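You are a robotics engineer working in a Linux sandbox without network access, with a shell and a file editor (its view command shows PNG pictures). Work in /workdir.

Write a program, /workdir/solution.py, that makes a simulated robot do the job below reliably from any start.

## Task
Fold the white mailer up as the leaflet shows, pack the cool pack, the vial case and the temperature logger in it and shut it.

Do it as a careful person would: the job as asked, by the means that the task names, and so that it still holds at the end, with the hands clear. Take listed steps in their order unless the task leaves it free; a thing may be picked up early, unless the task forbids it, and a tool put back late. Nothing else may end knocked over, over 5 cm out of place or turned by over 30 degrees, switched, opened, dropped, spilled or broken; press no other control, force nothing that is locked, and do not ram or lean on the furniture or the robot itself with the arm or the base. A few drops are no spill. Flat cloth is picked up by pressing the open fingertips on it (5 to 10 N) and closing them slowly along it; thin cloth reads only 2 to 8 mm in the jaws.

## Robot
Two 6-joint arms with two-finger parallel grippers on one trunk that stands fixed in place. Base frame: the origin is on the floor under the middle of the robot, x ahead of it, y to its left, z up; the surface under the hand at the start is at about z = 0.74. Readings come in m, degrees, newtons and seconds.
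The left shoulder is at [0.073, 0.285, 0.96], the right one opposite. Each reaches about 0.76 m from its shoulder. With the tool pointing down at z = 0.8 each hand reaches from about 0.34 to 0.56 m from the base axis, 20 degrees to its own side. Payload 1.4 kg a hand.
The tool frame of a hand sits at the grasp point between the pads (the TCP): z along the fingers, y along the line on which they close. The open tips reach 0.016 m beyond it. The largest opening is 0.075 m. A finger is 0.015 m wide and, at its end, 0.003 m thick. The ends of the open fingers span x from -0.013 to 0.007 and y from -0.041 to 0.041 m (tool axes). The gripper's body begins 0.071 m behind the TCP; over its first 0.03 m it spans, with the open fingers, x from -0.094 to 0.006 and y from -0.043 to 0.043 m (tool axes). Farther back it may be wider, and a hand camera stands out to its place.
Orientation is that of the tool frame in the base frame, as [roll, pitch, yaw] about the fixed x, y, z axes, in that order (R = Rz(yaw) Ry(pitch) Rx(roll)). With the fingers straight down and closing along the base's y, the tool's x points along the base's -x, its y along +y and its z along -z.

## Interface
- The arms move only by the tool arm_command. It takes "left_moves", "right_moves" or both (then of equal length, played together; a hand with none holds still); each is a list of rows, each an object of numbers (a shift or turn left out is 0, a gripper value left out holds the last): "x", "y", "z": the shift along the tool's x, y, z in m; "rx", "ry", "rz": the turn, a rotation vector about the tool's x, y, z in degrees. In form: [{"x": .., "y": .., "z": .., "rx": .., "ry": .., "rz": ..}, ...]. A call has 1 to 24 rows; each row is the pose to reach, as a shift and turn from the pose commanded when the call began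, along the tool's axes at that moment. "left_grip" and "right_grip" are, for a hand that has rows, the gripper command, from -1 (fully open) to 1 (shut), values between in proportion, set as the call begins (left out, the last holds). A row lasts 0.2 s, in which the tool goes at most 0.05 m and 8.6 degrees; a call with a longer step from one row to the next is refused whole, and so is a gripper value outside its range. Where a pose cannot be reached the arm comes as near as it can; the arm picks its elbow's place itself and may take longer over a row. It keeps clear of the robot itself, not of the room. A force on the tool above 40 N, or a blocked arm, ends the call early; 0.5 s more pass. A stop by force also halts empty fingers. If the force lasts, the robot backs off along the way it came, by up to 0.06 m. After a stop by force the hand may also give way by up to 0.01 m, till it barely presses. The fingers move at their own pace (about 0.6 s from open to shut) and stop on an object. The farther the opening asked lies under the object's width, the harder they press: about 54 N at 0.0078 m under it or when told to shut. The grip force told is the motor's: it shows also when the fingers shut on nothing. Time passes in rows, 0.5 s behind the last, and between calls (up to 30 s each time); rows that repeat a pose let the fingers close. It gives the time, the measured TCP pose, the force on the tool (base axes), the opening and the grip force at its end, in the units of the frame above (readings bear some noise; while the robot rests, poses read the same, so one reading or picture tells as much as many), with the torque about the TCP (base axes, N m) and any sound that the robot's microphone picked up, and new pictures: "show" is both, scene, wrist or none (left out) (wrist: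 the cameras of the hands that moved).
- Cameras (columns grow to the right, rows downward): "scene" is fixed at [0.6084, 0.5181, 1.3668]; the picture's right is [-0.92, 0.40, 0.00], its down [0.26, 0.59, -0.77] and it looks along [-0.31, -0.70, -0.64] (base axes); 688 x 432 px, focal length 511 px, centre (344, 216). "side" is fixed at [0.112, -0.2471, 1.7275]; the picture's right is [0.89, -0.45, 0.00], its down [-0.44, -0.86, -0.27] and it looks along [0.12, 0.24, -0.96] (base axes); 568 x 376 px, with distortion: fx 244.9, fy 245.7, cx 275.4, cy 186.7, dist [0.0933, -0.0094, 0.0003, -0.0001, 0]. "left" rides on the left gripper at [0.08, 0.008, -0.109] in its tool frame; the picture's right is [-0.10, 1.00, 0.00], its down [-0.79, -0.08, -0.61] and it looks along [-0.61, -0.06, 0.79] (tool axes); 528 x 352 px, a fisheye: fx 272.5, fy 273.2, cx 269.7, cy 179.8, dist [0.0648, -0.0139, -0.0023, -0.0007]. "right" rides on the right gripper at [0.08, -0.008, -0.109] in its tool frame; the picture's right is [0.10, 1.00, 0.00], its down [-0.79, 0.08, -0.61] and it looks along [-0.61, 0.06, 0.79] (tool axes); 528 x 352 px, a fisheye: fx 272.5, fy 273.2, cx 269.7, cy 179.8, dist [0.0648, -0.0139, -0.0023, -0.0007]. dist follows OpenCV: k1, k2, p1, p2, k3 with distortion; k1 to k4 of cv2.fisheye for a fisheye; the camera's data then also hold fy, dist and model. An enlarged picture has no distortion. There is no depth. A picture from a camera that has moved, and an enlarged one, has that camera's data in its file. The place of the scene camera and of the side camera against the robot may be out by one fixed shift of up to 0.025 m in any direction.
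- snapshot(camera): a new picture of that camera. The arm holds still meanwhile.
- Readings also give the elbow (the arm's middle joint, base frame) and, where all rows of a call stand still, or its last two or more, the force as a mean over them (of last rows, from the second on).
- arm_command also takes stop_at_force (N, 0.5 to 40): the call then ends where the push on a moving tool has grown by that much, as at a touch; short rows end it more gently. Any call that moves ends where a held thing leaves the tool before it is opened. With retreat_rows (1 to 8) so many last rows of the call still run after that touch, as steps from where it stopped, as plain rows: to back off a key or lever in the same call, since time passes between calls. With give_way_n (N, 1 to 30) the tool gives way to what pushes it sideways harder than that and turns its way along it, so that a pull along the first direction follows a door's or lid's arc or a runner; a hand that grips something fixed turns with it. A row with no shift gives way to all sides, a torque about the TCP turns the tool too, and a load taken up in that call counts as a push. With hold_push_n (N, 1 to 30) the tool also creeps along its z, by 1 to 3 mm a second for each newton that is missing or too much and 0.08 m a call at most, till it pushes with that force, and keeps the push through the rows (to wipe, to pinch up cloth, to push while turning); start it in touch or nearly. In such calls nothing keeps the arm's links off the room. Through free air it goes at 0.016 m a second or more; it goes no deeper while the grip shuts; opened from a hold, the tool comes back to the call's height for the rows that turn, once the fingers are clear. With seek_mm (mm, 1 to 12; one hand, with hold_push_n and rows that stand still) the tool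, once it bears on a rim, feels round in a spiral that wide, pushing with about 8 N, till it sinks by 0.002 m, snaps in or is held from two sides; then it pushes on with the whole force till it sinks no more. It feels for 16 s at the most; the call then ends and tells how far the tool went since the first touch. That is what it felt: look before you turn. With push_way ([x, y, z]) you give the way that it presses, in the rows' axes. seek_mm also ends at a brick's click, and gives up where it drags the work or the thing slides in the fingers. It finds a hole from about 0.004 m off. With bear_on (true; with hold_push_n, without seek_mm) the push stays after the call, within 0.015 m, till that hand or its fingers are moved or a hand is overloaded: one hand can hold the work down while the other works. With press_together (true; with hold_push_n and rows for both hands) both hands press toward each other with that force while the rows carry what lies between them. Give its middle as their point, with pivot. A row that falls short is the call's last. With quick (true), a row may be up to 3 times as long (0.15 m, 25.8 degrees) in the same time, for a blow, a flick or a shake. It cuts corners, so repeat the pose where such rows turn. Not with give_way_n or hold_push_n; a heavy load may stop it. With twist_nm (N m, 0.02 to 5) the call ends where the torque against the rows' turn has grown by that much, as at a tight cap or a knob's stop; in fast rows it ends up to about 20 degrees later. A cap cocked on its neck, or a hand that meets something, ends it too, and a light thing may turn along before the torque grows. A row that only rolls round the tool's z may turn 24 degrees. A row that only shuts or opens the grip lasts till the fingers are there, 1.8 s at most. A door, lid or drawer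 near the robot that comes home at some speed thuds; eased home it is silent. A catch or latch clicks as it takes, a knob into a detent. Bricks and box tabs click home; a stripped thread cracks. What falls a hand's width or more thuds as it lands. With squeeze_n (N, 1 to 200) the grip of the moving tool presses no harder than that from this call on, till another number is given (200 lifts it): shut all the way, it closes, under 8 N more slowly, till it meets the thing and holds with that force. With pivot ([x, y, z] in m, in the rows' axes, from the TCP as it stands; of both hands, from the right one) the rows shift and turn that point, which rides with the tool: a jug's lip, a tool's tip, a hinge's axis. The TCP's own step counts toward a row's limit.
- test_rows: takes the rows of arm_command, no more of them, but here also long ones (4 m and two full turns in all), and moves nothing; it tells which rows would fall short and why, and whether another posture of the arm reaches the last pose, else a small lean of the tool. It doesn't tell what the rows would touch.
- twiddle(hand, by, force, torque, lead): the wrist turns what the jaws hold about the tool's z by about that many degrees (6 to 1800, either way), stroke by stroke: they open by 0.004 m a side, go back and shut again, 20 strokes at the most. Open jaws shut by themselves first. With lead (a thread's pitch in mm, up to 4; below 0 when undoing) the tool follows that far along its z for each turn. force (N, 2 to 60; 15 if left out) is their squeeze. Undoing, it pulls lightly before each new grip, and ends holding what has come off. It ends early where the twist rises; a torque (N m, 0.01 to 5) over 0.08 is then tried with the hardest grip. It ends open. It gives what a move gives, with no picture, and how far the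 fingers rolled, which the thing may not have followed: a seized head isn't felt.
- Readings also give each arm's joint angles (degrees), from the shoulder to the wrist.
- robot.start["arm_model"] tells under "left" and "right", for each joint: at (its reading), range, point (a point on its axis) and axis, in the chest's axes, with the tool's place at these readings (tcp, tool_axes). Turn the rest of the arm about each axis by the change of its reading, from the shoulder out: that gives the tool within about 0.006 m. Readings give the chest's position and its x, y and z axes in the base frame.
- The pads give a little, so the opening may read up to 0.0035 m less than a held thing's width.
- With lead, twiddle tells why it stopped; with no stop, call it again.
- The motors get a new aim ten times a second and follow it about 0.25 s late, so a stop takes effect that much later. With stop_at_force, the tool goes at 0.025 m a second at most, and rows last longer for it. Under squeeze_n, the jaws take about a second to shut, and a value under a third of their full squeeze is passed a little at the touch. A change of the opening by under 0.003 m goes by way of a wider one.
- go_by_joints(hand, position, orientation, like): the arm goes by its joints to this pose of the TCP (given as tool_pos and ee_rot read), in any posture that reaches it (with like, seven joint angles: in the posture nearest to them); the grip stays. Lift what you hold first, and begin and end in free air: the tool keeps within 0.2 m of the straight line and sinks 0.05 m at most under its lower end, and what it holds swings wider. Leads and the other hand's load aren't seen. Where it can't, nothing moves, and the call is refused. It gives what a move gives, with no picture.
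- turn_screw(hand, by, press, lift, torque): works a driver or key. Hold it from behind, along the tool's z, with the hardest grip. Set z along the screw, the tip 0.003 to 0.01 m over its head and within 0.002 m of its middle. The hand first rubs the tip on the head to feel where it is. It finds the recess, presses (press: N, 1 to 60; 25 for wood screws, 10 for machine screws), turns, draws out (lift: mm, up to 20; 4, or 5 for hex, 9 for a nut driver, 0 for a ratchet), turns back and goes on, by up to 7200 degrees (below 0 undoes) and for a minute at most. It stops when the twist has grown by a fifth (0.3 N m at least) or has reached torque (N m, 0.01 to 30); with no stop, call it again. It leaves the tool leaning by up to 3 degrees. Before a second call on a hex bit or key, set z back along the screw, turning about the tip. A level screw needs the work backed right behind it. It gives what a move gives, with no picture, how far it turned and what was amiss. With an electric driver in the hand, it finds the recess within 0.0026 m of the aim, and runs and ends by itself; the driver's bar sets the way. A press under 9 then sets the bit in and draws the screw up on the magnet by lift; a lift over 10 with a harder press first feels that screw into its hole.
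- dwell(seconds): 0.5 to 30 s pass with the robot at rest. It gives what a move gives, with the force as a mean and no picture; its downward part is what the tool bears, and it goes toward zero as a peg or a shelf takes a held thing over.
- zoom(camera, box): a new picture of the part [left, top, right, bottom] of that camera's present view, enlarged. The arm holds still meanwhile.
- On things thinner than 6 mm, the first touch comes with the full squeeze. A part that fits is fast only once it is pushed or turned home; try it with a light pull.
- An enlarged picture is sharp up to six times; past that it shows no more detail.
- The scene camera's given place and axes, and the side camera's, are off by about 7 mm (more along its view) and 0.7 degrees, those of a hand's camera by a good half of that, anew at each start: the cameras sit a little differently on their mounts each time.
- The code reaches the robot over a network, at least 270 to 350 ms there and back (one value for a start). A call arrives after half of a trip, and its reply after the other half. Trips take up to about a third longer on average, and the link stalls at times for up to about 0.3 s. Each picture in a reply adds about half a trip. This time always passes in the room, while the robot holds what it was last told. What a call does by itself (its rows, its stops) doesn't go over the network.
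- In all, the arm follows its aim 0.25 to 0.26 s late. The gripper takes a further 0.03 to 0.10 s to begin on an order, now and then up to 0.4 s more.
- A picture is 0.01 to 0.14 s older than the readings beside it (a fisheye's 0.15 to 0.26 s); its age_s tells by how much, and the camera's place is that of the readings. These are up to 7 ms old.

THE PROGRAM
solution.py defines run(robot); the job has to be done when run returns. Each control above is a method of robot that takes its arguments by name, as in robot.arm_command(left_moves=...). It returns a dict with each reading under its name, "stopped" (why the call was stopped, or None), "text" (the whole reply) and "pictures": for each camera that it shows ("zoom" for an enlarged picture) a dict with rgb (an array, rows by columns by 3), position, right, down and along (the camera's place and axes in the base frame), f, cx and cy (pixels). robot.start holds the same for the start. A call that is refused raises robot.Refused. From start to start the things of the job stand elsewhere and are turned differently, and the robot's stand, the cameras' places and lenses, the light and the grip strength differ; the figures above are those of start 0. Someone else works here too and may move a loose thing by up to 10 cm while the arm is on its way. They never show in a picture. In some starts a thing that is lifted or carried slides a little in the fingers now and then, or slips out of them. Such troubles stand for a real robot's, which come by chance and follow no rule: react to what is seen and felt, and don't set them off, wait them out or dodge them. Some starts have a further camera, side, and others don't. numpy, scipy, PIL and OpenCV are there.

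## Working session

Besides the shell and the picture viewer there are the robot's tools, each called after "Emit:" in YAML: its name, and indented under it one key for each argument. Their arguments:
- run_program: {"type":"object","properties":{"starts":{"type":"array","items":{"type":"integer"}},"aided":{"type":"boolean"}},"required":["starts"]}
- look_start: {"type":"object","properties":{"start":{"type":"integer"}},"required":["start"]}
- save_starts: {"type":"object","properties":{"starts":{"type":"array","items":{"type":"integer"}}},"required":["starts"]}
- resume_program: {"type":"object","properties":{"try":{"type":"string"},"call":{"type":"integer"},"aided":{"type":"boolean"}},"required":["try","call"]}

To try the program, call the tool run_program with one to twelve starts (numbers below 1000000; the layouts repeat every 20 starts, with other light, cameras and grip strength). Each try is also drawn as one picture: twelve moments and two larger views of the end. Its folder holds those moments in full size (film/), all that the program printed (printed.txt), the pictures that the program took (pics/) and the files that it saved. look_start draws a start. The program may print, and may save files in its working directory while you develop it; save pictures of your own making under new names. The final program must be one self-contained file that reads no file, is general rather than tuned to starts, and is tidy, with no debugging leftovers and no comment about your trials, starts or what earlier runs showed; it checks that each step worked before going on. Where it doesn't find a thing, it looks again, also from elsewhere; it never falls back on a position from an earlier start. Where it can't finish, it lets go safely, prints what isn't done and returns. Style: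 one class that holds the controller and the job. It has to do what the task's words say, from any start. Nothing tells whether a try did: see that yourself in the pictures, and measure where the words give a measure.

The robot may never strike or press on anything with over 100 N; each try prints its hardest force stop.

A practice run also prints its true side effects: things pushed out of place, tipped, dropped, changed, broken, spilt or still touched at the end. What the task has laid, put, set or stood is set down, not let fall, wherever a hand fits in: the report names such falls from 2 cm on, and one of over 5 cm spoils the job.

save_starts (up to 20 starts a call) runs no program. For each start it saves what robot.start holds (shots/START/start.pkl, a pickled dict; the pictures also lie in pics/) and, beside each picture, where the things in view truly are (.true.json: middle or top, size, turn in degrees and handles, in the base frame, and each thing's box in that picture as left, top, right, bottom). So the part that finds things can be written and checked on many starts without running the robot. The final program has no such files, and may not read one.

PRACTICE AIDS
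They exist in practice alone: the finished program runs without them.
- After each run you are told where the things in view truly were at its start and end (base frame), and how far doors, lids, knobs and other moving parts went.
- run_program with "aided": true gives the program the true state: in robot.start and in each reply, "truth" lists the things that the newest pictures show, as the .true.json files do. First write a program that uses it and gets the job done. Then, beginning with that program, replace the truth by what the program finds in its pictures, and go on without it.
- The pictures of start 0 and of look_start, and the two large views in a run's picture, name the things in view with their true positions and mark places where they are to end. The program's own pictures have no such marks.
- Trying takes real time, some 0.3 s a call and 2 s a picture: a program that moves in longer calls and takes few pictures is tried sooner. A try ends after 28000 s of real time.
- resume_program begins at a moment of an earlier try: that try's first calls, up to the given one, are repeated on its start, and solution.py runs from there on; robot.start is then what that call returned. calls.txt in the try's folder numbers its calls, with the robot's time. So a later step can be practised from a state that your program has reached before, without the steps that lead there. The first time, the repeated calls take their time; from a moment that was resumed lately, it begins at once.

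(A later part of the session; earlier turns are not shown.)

View /workdir/v/a.jpg

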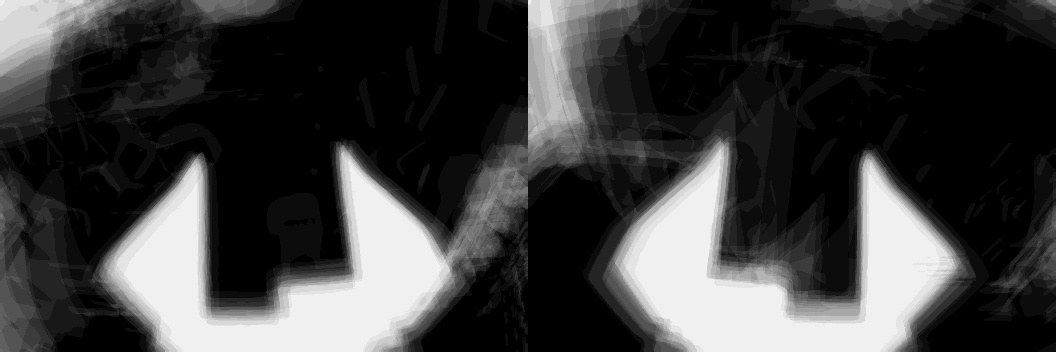

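```bash
cd /workdir; ls
```

```text
__pycache__
body.py
cal9.pkl
calib.py
cam.py
dev.py
exp1.py
exp2.py
exp3.py
fake.py
gapinfo.py
geo.py
items.json
job.py
kin.py
kpfit.py
last.sh
look.py
mail.py
model.py
pics
poses.json
q1.py
q2.py
q3.py
q4.py
q5.py
rect.py
runs
shots
solution.py
start0
t1.py
t2.py
t3.py
t4.py
t5.py
t6.py
t7.py
t8.py
t9.py
top.py
top2.py
v
x9.pkl
```

```bash
cd /workdir; cat dev.py; cat kin.py; cat cam.py
```

```text
import numpy as np, cv2, pickle, json, sys
from calib import *
import body, gapinfo
np.set_printoptions(precision=1,suppress=True,linewidth=200)
H=('left','right')
TIP=np.array([-1,0,16.])
SHORT={'front wall':'F','back wall':'B','lid':'lid','tuck flap':'tuck'}
for s_ in ('left','right'):
    for n,k in (('front ear','fe'),('back ear','be'),('outer wall','o'),('wall top','t'),('inner wall','i'),('lid wing','w')): SHORT[s_+' '+n]=s_[0].upper()+k
KP=np.array([80,80,80,10,10,10.])
FLEX=np.array([.03,.03,.03,.13,.13,.13])
class Dev:
    def __init__(s,robot,start=9,state=None):
        s.robot=robot; s.r=robot.start; s.out=open('log.txt','w'); s.n=0; s.ims=[]
        st=pickle.load(open(f'/workdir/shots/{start}/start.pkl','rb')); s.sc=st['pictures']['scene']
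        X=pickle.load(open(f'/workdir/x{start}.pkl','rb'))
        s.arm={h:Arm(st['arm_model'][h],h) for h in H}
        for h in H: s.arm[h].x=X[h]
        s.q={h:joints(s.r,h) for h in H}
        x,y,a=json.load(open('/workdir/poses.json'))[str(start)]
        s.F=T([x,y,0.74],rz(np.degrees(a))); s.sc=moved(s.sc,fit_cam(s.sc,(x,y,a))[0])
        s.ang={}; s.w={h:s.r[h+'_gripper_width']*1000 for h in H}
        s.f={h:np.zeros(3) for h in H}; s.at={h:TIP for h in H}; s.qn=dict(s.q); s.data=[]
        s.states={}; s.lim=6; s.watch=('F','B','lid','tuck','Lw','Rw','table')
        if state: s.n=state[1]; s.q,s.qn,s.f,s.at,s.F,s.w=pickle.load(open(f'/workdir/runs/{state[0]}/state.pkl','rb'))[s.n]; s.r=dict(s.r,truth=s.r.get('truth',[]))
    def log(s,*a): print(*a,file=s.out,flush=True); s.keep()
    def keep(s): s.states[s.n]=pickle.loads(pickle.dumps((s.q,s.qn,s.f,s.at,s.F,s.w)))
    def P(s,p,R,at=TIP):
        R=s.F[:3,:3]@R
        return T(s.F[:3,:3]@np.array(p)/1000+s.F[:3,3]-R@np.array(at)/1000,R)
    def aim(s,h): return s.arm[h].true(s.qn[h])
    def load(s,h,q,f):
        M,P,A,_=s.arm[h].K.chain(q+s.arm[h].x[:6]); c=M[:3,:3]@s.at[h]/1000+M[:3,3]
        return np.cross(A,c-P)@(s.F[:3,:3]@f)/KP*(1+FLEX)
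    def now(s,h): q=joints(s.r,h); return s.arm[h].true(q-FLEX*(s.q[h]-q))
    def where(s,h,at=None):
        if at is None: at=s.at[h]
        M=np.linalg.inv(s.F)@s.now(h); return M[:3,3]*1000+M[:3,:3]@at
    def go(s,step=0.03,turn=7,hold=0,**kw):
        tg={h:kw.pop(h) for h in H if h in kw}
        tg={h:(v if isinstance(v,list) else [v]) for h,v in tg.items()}
        tg={h:[(g if isinstance(g,tuple) else (g,(0,0,0))) for g in v] for h,v in tg.items()}
        path={h:[] for h in tg}; cur={h:(s.aim(h),s.f[h]) for h in tg}
        for k in range(max(map(len,tg.values()))):
            nx={h:v[min(k,len(v)-1)] for h,v in tg.items()}
            nx={h:(g,np.array(f,float)) for h,(g,f) in nx.items()}
            n=1
            for h in tg:
                d=diff(cur[h][0],nx[h][0]); df=np.linalg.norm(cur[h][1]-nx[h][1])
                n=max(n,int(np.ceil((np.linalg.norm(d[:3])+4*df)/1000/step)),int(np.ceil((np.linalg.norm(d[3:])+1.3*df)/turn)))
            for h in tg: path[h]+=[(interp(cur[h][0],nx[h][0],(i+1)/n),cur[h][1]+(nx[h][1]-cur[h][1])*(i+1)/n) for i in range(n)]
            cur=nx
        Q={}; QN={}
        for h in tg:
            path[h]+=[cur[h]]*hold; q=s.qn[h]; Q[h]=[]; QN[h]=[]; a=s.arm[h]
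            for G,f in path[h]:
                q,e=a.solve(G,q); qc=q+s.load(h,q,f)
                if e>1e-3 or np.any(qc<a.K.lim[:,0]) or np.any(qc>a.K.lim[:,1]):
                    s.log('LIMIT',h,np.degrees(qc),e); qc=np.clip(qc,a.K.lim[:,0]+0.01,a.K.lim[:,1]-0.01); q=np.clip(q,a.K.lim[:,0]-0.2,a.K.lim[:,1]+0.2)
                Q[h].append(qc); QN[h].append(q)
        N=len(Q[h])
        for k in H:
            if k+'_grip' in kw: s.w[k]=(1-kw[k+'_grip'])*37.5
        g,i=min((body.gap(*[body.arm_spheres(s.arm[k].K,Q[k][i] if k in Q else s.q[k],k,s.w[k]) for k in H]),i) for i in range(N))
        if g<0.013: s.log('GAP',round(g*1000),i,N,*gapinfo.info(s,{k:Q[k][i] if k in Q else s.q[k] for k in H}))
        g=min(body.platform_gap(body.arm_spheres(s.arm[k].K,q,k,s.w[k])) for k in Q for q in Q[k])
        if g<0.010: s.log('PLATFORM',round(g*1000))
        if getattr(s,'model',None) and hasattr(s.robot,'K'):
            import look
            for k in QN:
                worst={}
                for q in QN[k]:
                    for n in look.near(s,k,s.model,q,lim=s.lim):
                        if n[0] in s.watch and n[1]<worst.get(n[0],(0,99))[1]: worst[n[0]]=n
                if worst: s.log('NEAR',s.n+1,k[0],*worst.values())
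        for i in range(0,N,24):
            a={}
            for h in tg:
                K=s.arm[h].K; A=np.linalg.inv(K.fk(s.q[h])); a[h+'_moves']=[]
                for q in Q[h][i:i+24]:
                    D=A@K.fk(q); a[h+'_moves'].append(dict(zip(('x','y','z','rx','ry','rz'),map(float,np.r_[D[:3,3],np.degrees(rlog(D[:3,:3]))]))))
            s.r=s.robot.arm_command(**a,**kw); s.n+=1
            for h in tg:
                s.q[h]=Q[h][i:i+24][-1]; s.qn[h]=QN[h][i:i+24][-1]; s.f[h]=path[h][i:i+24][-1][1]
            for h in H: s.data.append((h,s.q[h],joints(s.r,h),s.r[h+'_wrist_force'],s.r[h+'_ft_torque']))
            extra=[k+': '+str(v) for k,v in s.r.items() if not (k in('t','text','stopped','truth','pictures') or k.startswith(('left_','right_','chest')) or 'allow a turn' in k or 'stops so far' in k)]
            if extra: s.log('  NOTE',extra)
            if s.r['stopped'] or any('reach' in e for e in extra):
                s.log('  STOP',s.r['stopped'])
                for h in (H if s.r['stopped'] else tg): s.q[h]=s.qn[h]=joints(s.r,h); s.f[h]=np.zeros(3)
                break
        return s.r
    def to(s,h,G,n=2,**kw):
        s.go(**{h:G},hold=1,**kw)
        for _ in range(n):
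            E=G@np.linalg.inv(s.now(h))
            if np.linalg.norm(diff(G,s.now(h))[:3])<0.7: break
            A=s.aim(h); A[:3,3]+=(G[:3,3]-s.now(h)[:3,3])*0.8; s.go(**{h:A},hold=1)
    def grip(s,**g):
        s.go(**{h:(s.aim(h),s.f[h]) for h in g},hold=2,**{h+'_grip':float(np.clip(1-2*w/75,-1,1)) for h,w in g.items()})
    def angles(s,r=None):
        out={}
        for t in (r or s.r).get('truth',[]):
            if 'now' in t: out[SHORT[t['name'][13:]]]=t['now']
            elif t['name']=='white mailer':
                c=np.linalg.inv(s.F)@np.r_[t['centre'],1]; out['pos']=[round(c[0]*1000),round(c[1]*1000),round(c[2]*1000),round(t['yaw']+90-np.degrees(np.arctan2(s.F[1,0],s.F[0,0]))),t['tilt']]
        s.ang=out
        return ' '.join(f'{k}={v}' for k,v in sorted(out.items()) if k=='pos' or abs(v)>0.5)
    def refit(s):
        P=[];Q=[]; PV={'front wall':(-51.5,0),'back wall':(51.5,0),'left outer wall':(0,93.4),'right outer wall':(0,-93.4)}
        for t in s.r['truth']:
            if t['name']=='white mailer': P.append((0,0));Q.append(t['centre'][:2]); yaw=np.radians(t['yaw']+90)
            if t['name'][13:] in PV: P.append(PV[t['name'][13:]]);Q.append(t['pivot'][:2])
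        if not P: return
        P=np.array(P)/1000;Q=np.array(Q); p=P-P.mean(0); q=Q-Q.mean(0)
        if len(P)>2: yaw=np.arctan2((p[:,0]*q[:,1]-p[:,1]*q[:,0]).sum(),(p*q).sum())
        R=rz(np.degrees(yaw)); s.F=T(np.r_[Q.mean(0)-R[:2,:2]@P.mean(0),0.74],R)
    def show(s,name,hands=H,at=None):
        s.log(s.n,name,'|',*[f'{h[0]} {s.where(h,at)} e{diff(s.aim(h),s.now(h))[:3]} f{np.array(s.r[h+"_wrist_force"])}' for h in hands],'|',s.angles())
    def pic(s,name,c=(30,0,30),size=130,cam='scene'):
        if cam=='scene':
            q=project(s.sc,(s.F@np.r_[np.array(c)/1000,1])[:3]); w=size; hh=size*0.628
            r=s.robot.zoom(camera='scene',box=[float(max(0,q[0]-w)),float(max(0,q[1]-hh)),float(q[0]+w),float(q[1]+hh)]); im=r['pictures']['zoom']['rgb']
        else:
            r=s.robot.snapshot(camera=cam); im=cv2.resize(r['pictures'][cam]['rgb'],(688,432))
        s.n+=1
        im=np.clip((im[:,:,::-1]/255.)**0.8*255,0,255).astype(np.uint8).copy()
        cv2.putText(im,name,(5,25),0,0.8,(0,0,255),2); s.ims.append(im)
        s.log(s.n,'PIC',name,s.angles(r))
        s.sheet()
    def sheet(s):
        for j in range(0,len(s.ims),12):
            I=s.ims[j:j+12]; k=2 if len(I)<=4 else 3
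            I=[cv2.resize(i,(1380//k,866//k),interpolation=cv2.INTER_AREA) for i in I]
            while len(I)%k: I.append(0*I[0])
            cv2.imwrite('sheet%d.jpg'%(j//12),np.vstack([np.hstack(I[i:i+k]) for i in range(0,len(I),k)]))
    def save(s): s.keep(); pickle.dump(s.states,open('state.pkl','wb')); pickle.dump(s.data,open('data.pkl','wb')); s.log('calls',s.n)
import numpy as np
from scipy.spatial.transform import Rotation as Rot
def rv(v): return Rot.from_rotvec(v).as_matrix()
def rlog(R): return Rot.from_matrix(R).as_rotvec()
def T(p,R):
    M=np.eye(4); M[:3,:3]=R; M[:3,3]=p; return M
def axrot(a,t):
    K=np.array([[0,-a[2],a[1]],[a[2],0,-a[0]],[-a[1],a[0],0]])
    return np.eye(3)+np.sin(t)*K+(1-np.cos(t))*K@K
IDX=[0,1,3,4,5,6]
class Kin:
    def __init__(s,m):
        s.q0=np.radians(m['at'])[IDX]; s.lim=np.radians(m['range'])[IDX]
        s.pt=np.array(m['point'])[IDX]+[0,0,0.96]; s.ax=np.array(m['axis'])[IDX]; s.ax/=np.linalg.norm(s.ax,axis=1)[:,None]
        s.T0=T(np.array(m['tcp'])+[0,0,0.96],Rot.from_matrix(np.array(m['tool_axes']).T).as_matrix())
    def chain(s,q):
        M=np.eye(4); P=[];A=[];Ms=[]
        for p,a,d in zip(s.pt,s.ax,q-s.q0):
            P.append(M[:3,:3]@p+M[:3,3]); A.append(M[:3,:3]@a)
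            R=axrot(a,d); M=M@T(p-R@p,R); Ms.append(M)
        return M@s.T0,np.array(P),np.array(A),Ms
    def fk(s,q): return s.chain(q)[0]
    def jac(s,q):
        M,P,A,_=s.chain(q)
        return M,np.vstack([np.cross(A,M[:3,3]-P).T,A.T])
    def ik(s,G,q=None,clip=False):
        q=(s.q0 if q is None else q).copy()
        for _ in range(60):
            M,J=s.jac(q); e=np.r_[G[:3,3]-M[:3,3],rlog(G[:3,:3]@M[:3,:3].T)*0.2]; J[3:]*=0.2
            if np.linalg.norm(e)<1e-5: break
            d=np.linalg.solve(J.T@J+1e-5*np.eye(6),J.T@e); q+=d*min(1,0.3/np.abs(d).max())
            q[2]=max(q[2],0.5)
            if clip: q=np.clip(q,s.lim[:,0],s.lim[:,1])
        return q,np.linalg.norm(e)
def ori(z,x):
    z=np.array(z,float); z/=np.linalg.norm(z); x=np.array(x,float); x-=z*(x@z); x/=np.linalg.norm(x)
    return np.stack([x,np.cross(z,x),z],1)
DOWN=np.diag([-1.,1,-1])
def rz(d): return axrot([0,0,1],np.radians(d))
def ry(d): return axrot([0,1,0],np.radians(d))
def rx(d): return axrot([1,0,0],np.radians(d))
def read(r,h): return T(r[h+'_tool_pos'],Rot.from_euler('xyz',r[h+'_ee_rot'],degrees=True).as_matrix())
def joints(r,h): return np.radians(r[h+'_joint angles'])[IDX]
def interp(A,B,t): return T(A[:3,3]+(B[:3,3]-A[:3,3])*t,A[:3,:3]@rv(rlog(A[:3,:3].T@B[:3,:3])*t))
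def diff(A,B): return np.r_[(B[:3,3]-A[:3,3])*1000,np.degrees(rlog(B[:3,:3]@A[:3,:3].T))]
import numpy as np, cv2
def project(p,X):
    X=np.asarray(X,float)
    R=np.array([p['right'],p['down'],p['along']],float)
    Y=(X-np.asarray(p['position']))@R.T
    x=Y[...,0]/Y[...,2]; y=Y[...,1]/Y[...,2]
    m=p.get('model')
    if m=='fisheye':
        r=np.hypot(Y[...,0],Y[...,1])+1e-12; th=np.arctan2(r,Y[...,2]); k=p['dist']
        td=th*(1+k[0]*th**2+k[1]*th**4+k[2]*th**6+k[3]*th**8)
        x=Y[...,0]/r*td; y=Y[...,1]/r*td
    elif m=='radial':
        k1,k2,p1,p2,k3=p['dist']; r2=x*x+y*y; s=1+k1*r2+k2*r2**2+k3*r2**3
        x,y=x*s+2*p1*x*y+p2*(r2+2*x*x), y*s+p1*(r2+2*y*y)+2*p2*x*y
    return np.stack([p['f']*x+p['cx'],p.get('fy',p['f'])*y+p['cy']],-1)
```

```bash
cd /workdir; cat job.py; cat mail.py
```

```text
from dev import *
SG={'left':1,'right':-1}; OTHER={'left':'right','right':'left'}
def cs(a): return np.cos(np.radians(a)),np.sin(np.radians(a))
class Job(Dev):
    def W(s,h,p,z,x,f=(0,0,0),finger=None,w=None):
        """waypoint in own-side coordinates (v>0 is the hand's side); finger = direction of the finger whose pad edge is placed"""
        m=np.array([1,SG[h],1]); R=ori(m*z,m*x); w=s.w[h] if w is None else w
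        s.at[h]=np.array([-1,0 if finger is None else np.sign(R[:,1]@(m*finger))*w/2,16])
        return s.P(m*p,R,s.at[h]),m*np.array(f,float)
    def mv(s,h,*W,w=None,**kw):
        if w is not None: kw[h+'_grip']=float(np.clip(1-2*w/75,-1,1))
        return s.go(**{h:list(W)},**kw)
    def press(s,h,u,v,f=18,t=25,w=75):
        z,x=(0,-cs(t)[1],-cs(t)[0]),(0,1,0)
        s.mv(h,s.W(h,(u,v,70),z,x),w=w)
        s.mv(h,s.W(h,(u,v,12),z,x),s.W(h,(u,v,4),z,x),s.W(h,(u,v,4),z,x,(0,0,-f)),hold=1); s.show('press',[h])
    def lift(s,h,dz=70):
        G=s.aim(h); U=G.copy(); U[2,3]+=dz/1000; s.mv(h,G,U)
    def pry_wing(s,h):
        z,x=(0.1,-0.14,-1),(-1,0,0); W=lambda v,w,f=(0,0,0): s.W(h,(170,v,w),z,x,f,finger=(0,1,0),w=75)
        s.mv(h,W(142,60),w=75); s.to(h,W(140,8)[0])
        s.mv(h,W(139,1,(0,0,-2)),hold=1); s.show('down',[h])
        s.mv(h,W(132,1,(0,-2,-2)),W(132,0.5,(0,-4.5,-2)),step=0.005,hold=1); s.show('push',[h])
        E=lambda a: W(82.3+50*cs(a)[0],1+50*cs(a)[1],(0,-4.5*cs(a)[0],3-4.5*cs(a)[1]))
        s.mv(h,E(15),E(30),E(42),step=0.05,turn=8.5); s.show('lift',[h])
        s.mv(h,W(150,35)); s.show('free',[h])
    def raise_back(s,h):
        def W(a,v,r=118,n=2,f=0,push=0):
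            c,n_=cs(a)
            return s.W(h,(51.5+r*c-n*n_,v,n*c+r*n_),(0.1*c,-0.88,-0.45),(-c,0,-n_),(-f*n_,-push,f*c),finger=(n_,0,-c),w=75)
        s.mv(h,W(0,150,n=35),w=75); s.to(h,W(0,140,n=8)[0])
        s.mv(h,W(0,138,n=3,f=-1.5),hold=1); s.show('down',[h])
        s.mv(h,W(0,125,n=3,f=-1.5,push=2),W(0,112,n=4,push=2),step=0.006); s.show('in',[h])
        s.mv(h,W(8,100,f=2,push=2),W(16,90,f=2,push=1),step=0.01); s.show('in',[h]); s.pic('under',(150,-80,30),90)
        s.mv(h,*[W(a,85,f=2) for a in range(25,96,10)],hold=1); s.show('raised',[h]); s.pic('raised',(50,-50,80),130)
        s.mv(h,*[W(a,85) for a in range(85,34,-10)],W(35,165)); s.show('out',[h])
    def flatten_back(s,h,top=163):
        def W(a,v=70,r=100,f=0,n=5):
            c,n_=cs(a)
            return s.W(h,(51.5+r*c+n*n_,v,1.5-n*c+r*n_),(-0.15*n_,-0.83,-0.55),(-1,0,0),(-f*n_,0,f*c))
        s.mv(h,W(28,165),w=0,hold=3)
        s.mv(h,W(28),*[W(a,f=2) for a in np.linspace(40,top,13)],hold=2); s.show('flat',[h]); s.pic('flat',(-20,0,30),130)
        s.mv(h,*[W(a) for a in np.linspace(top,70,10)],W(70,170),hold=1); s.show('out',[h])
import numpy as np
from kin import axrot,T
def sym(h): h=np.array(h,float); return np.vstack([h,(h*[1,-1])[::-1]])
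def _panels():
    notch=[(-110+10.5*np.cos(a),10.5*np.sin(a)) for a in np.radians([15,45,70,90])]
    ear=np.array([(108.5,90),(107,113),(93,138),(59,138),(55,134.5),(55,90)])
    tuck=[(210,78),(241,78)]+[(241+22*np.sin(a),56+22*np.cos(a)) for a in np.radians([22.5,45,67.5,90])]
    P={'base':(None,None,None,sym([(-51.5,93.4),(51.5,93.4)])),
       'F':('base',(-51.5,0),(-1,0),sym(notch+[(-110,91),(-51.5,91)])),
       'B':('base',(51.5,0),(1,0),sym([(51.5,91),(110.4,91)])),
       'lid':('B',(110.4,0),(1,0),sym([(110.4,82.3),(210,82.3)])),
       'tuck':('lid',(210,0),(1,0),sym(tuck))}
    for S,s in (('L',1),('R',-1)):
        m=lambda p: np.array(p,float)*[1,s]
        P[S+'fe']=('F',(0,90*s),(0,s),m(ear*[-1,1])); P[S+'be']=('B',(0,90*s),(0,s),m(ear))
        P[S+'w']=('lid',(0,82.3*s),(0,s),m([(113.5,82.3),(114.5,90),(119,100),(127,110),(138,120),(155.5,132.5),(186.5,132.5),(204,82.3)]))
        P[S+'o']=('base',(0,93.4*s),(0,s),m([(-52.7,93.4),(-52.7,152.4),(52.7,152.4),(52.7,93.4)]))
        P[S+'t']=(S+'o',(0,152.4*s),(0,s),m([(-48.3,152.4),(-48.3,159),(48.3,159),(48.3,152.4)]))
        P[S+'i']=(S+'t',(0,159*s),(0,s),m([(-48,159),(-45.7,216.5),(-10,216.5),(-8,219.5),(8,219.5),(10,216.5),(45.7,216.5),(48,159)]))
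    return P
PAN=_panels()
def frames(ang):
    M={'base':np.eye(4)}
    for k,(par,o,e,_) in PAN.items():
        if par is None: continue
        R=axrot(np.cross([*e,0],[0,0,1]),np.radians(ang.get(k,0))); o=np.array([*o,1.5])
        M[k]=M[par]@T(o-R@o,R)
    return M
def polydist(X,poly):
    a=poly[None]; d=np.roll(poly,-1,0)[None]-a; p=X[:,None]-a
    t=np.clip((p*d).sum(2)/(d*d).sum(2),0,1); D=np.linalg.norm(p-t[...,None]*d,axis=2).min(1)
    y0=a[...,1]>X[:,None,1]; y1=(a+d)[...,1]>X[:,None,1]
    ins=((y0!=y1)&(p[...,0]<d[...,0]*p[...,1]/(d[...,1]+1e-12))).sum(1)%2==1
    return np.where(ins,0,D)
def clearance(S,ang):
    """S: spheres (mm, mailer frame) -> {panel:(gap,index)}"""
    out={}
    for k,M in frames(ang).items():
        X=(S[:,:3]-M[:3,3])@M[:3,:3]; d=np.hypot(polydist(X[:,:2],PAN[k][3]),X[:,2]-1.5)-1.5-S[:,3]
        out[k]=(d.min(),d.argmin())
    return out
```

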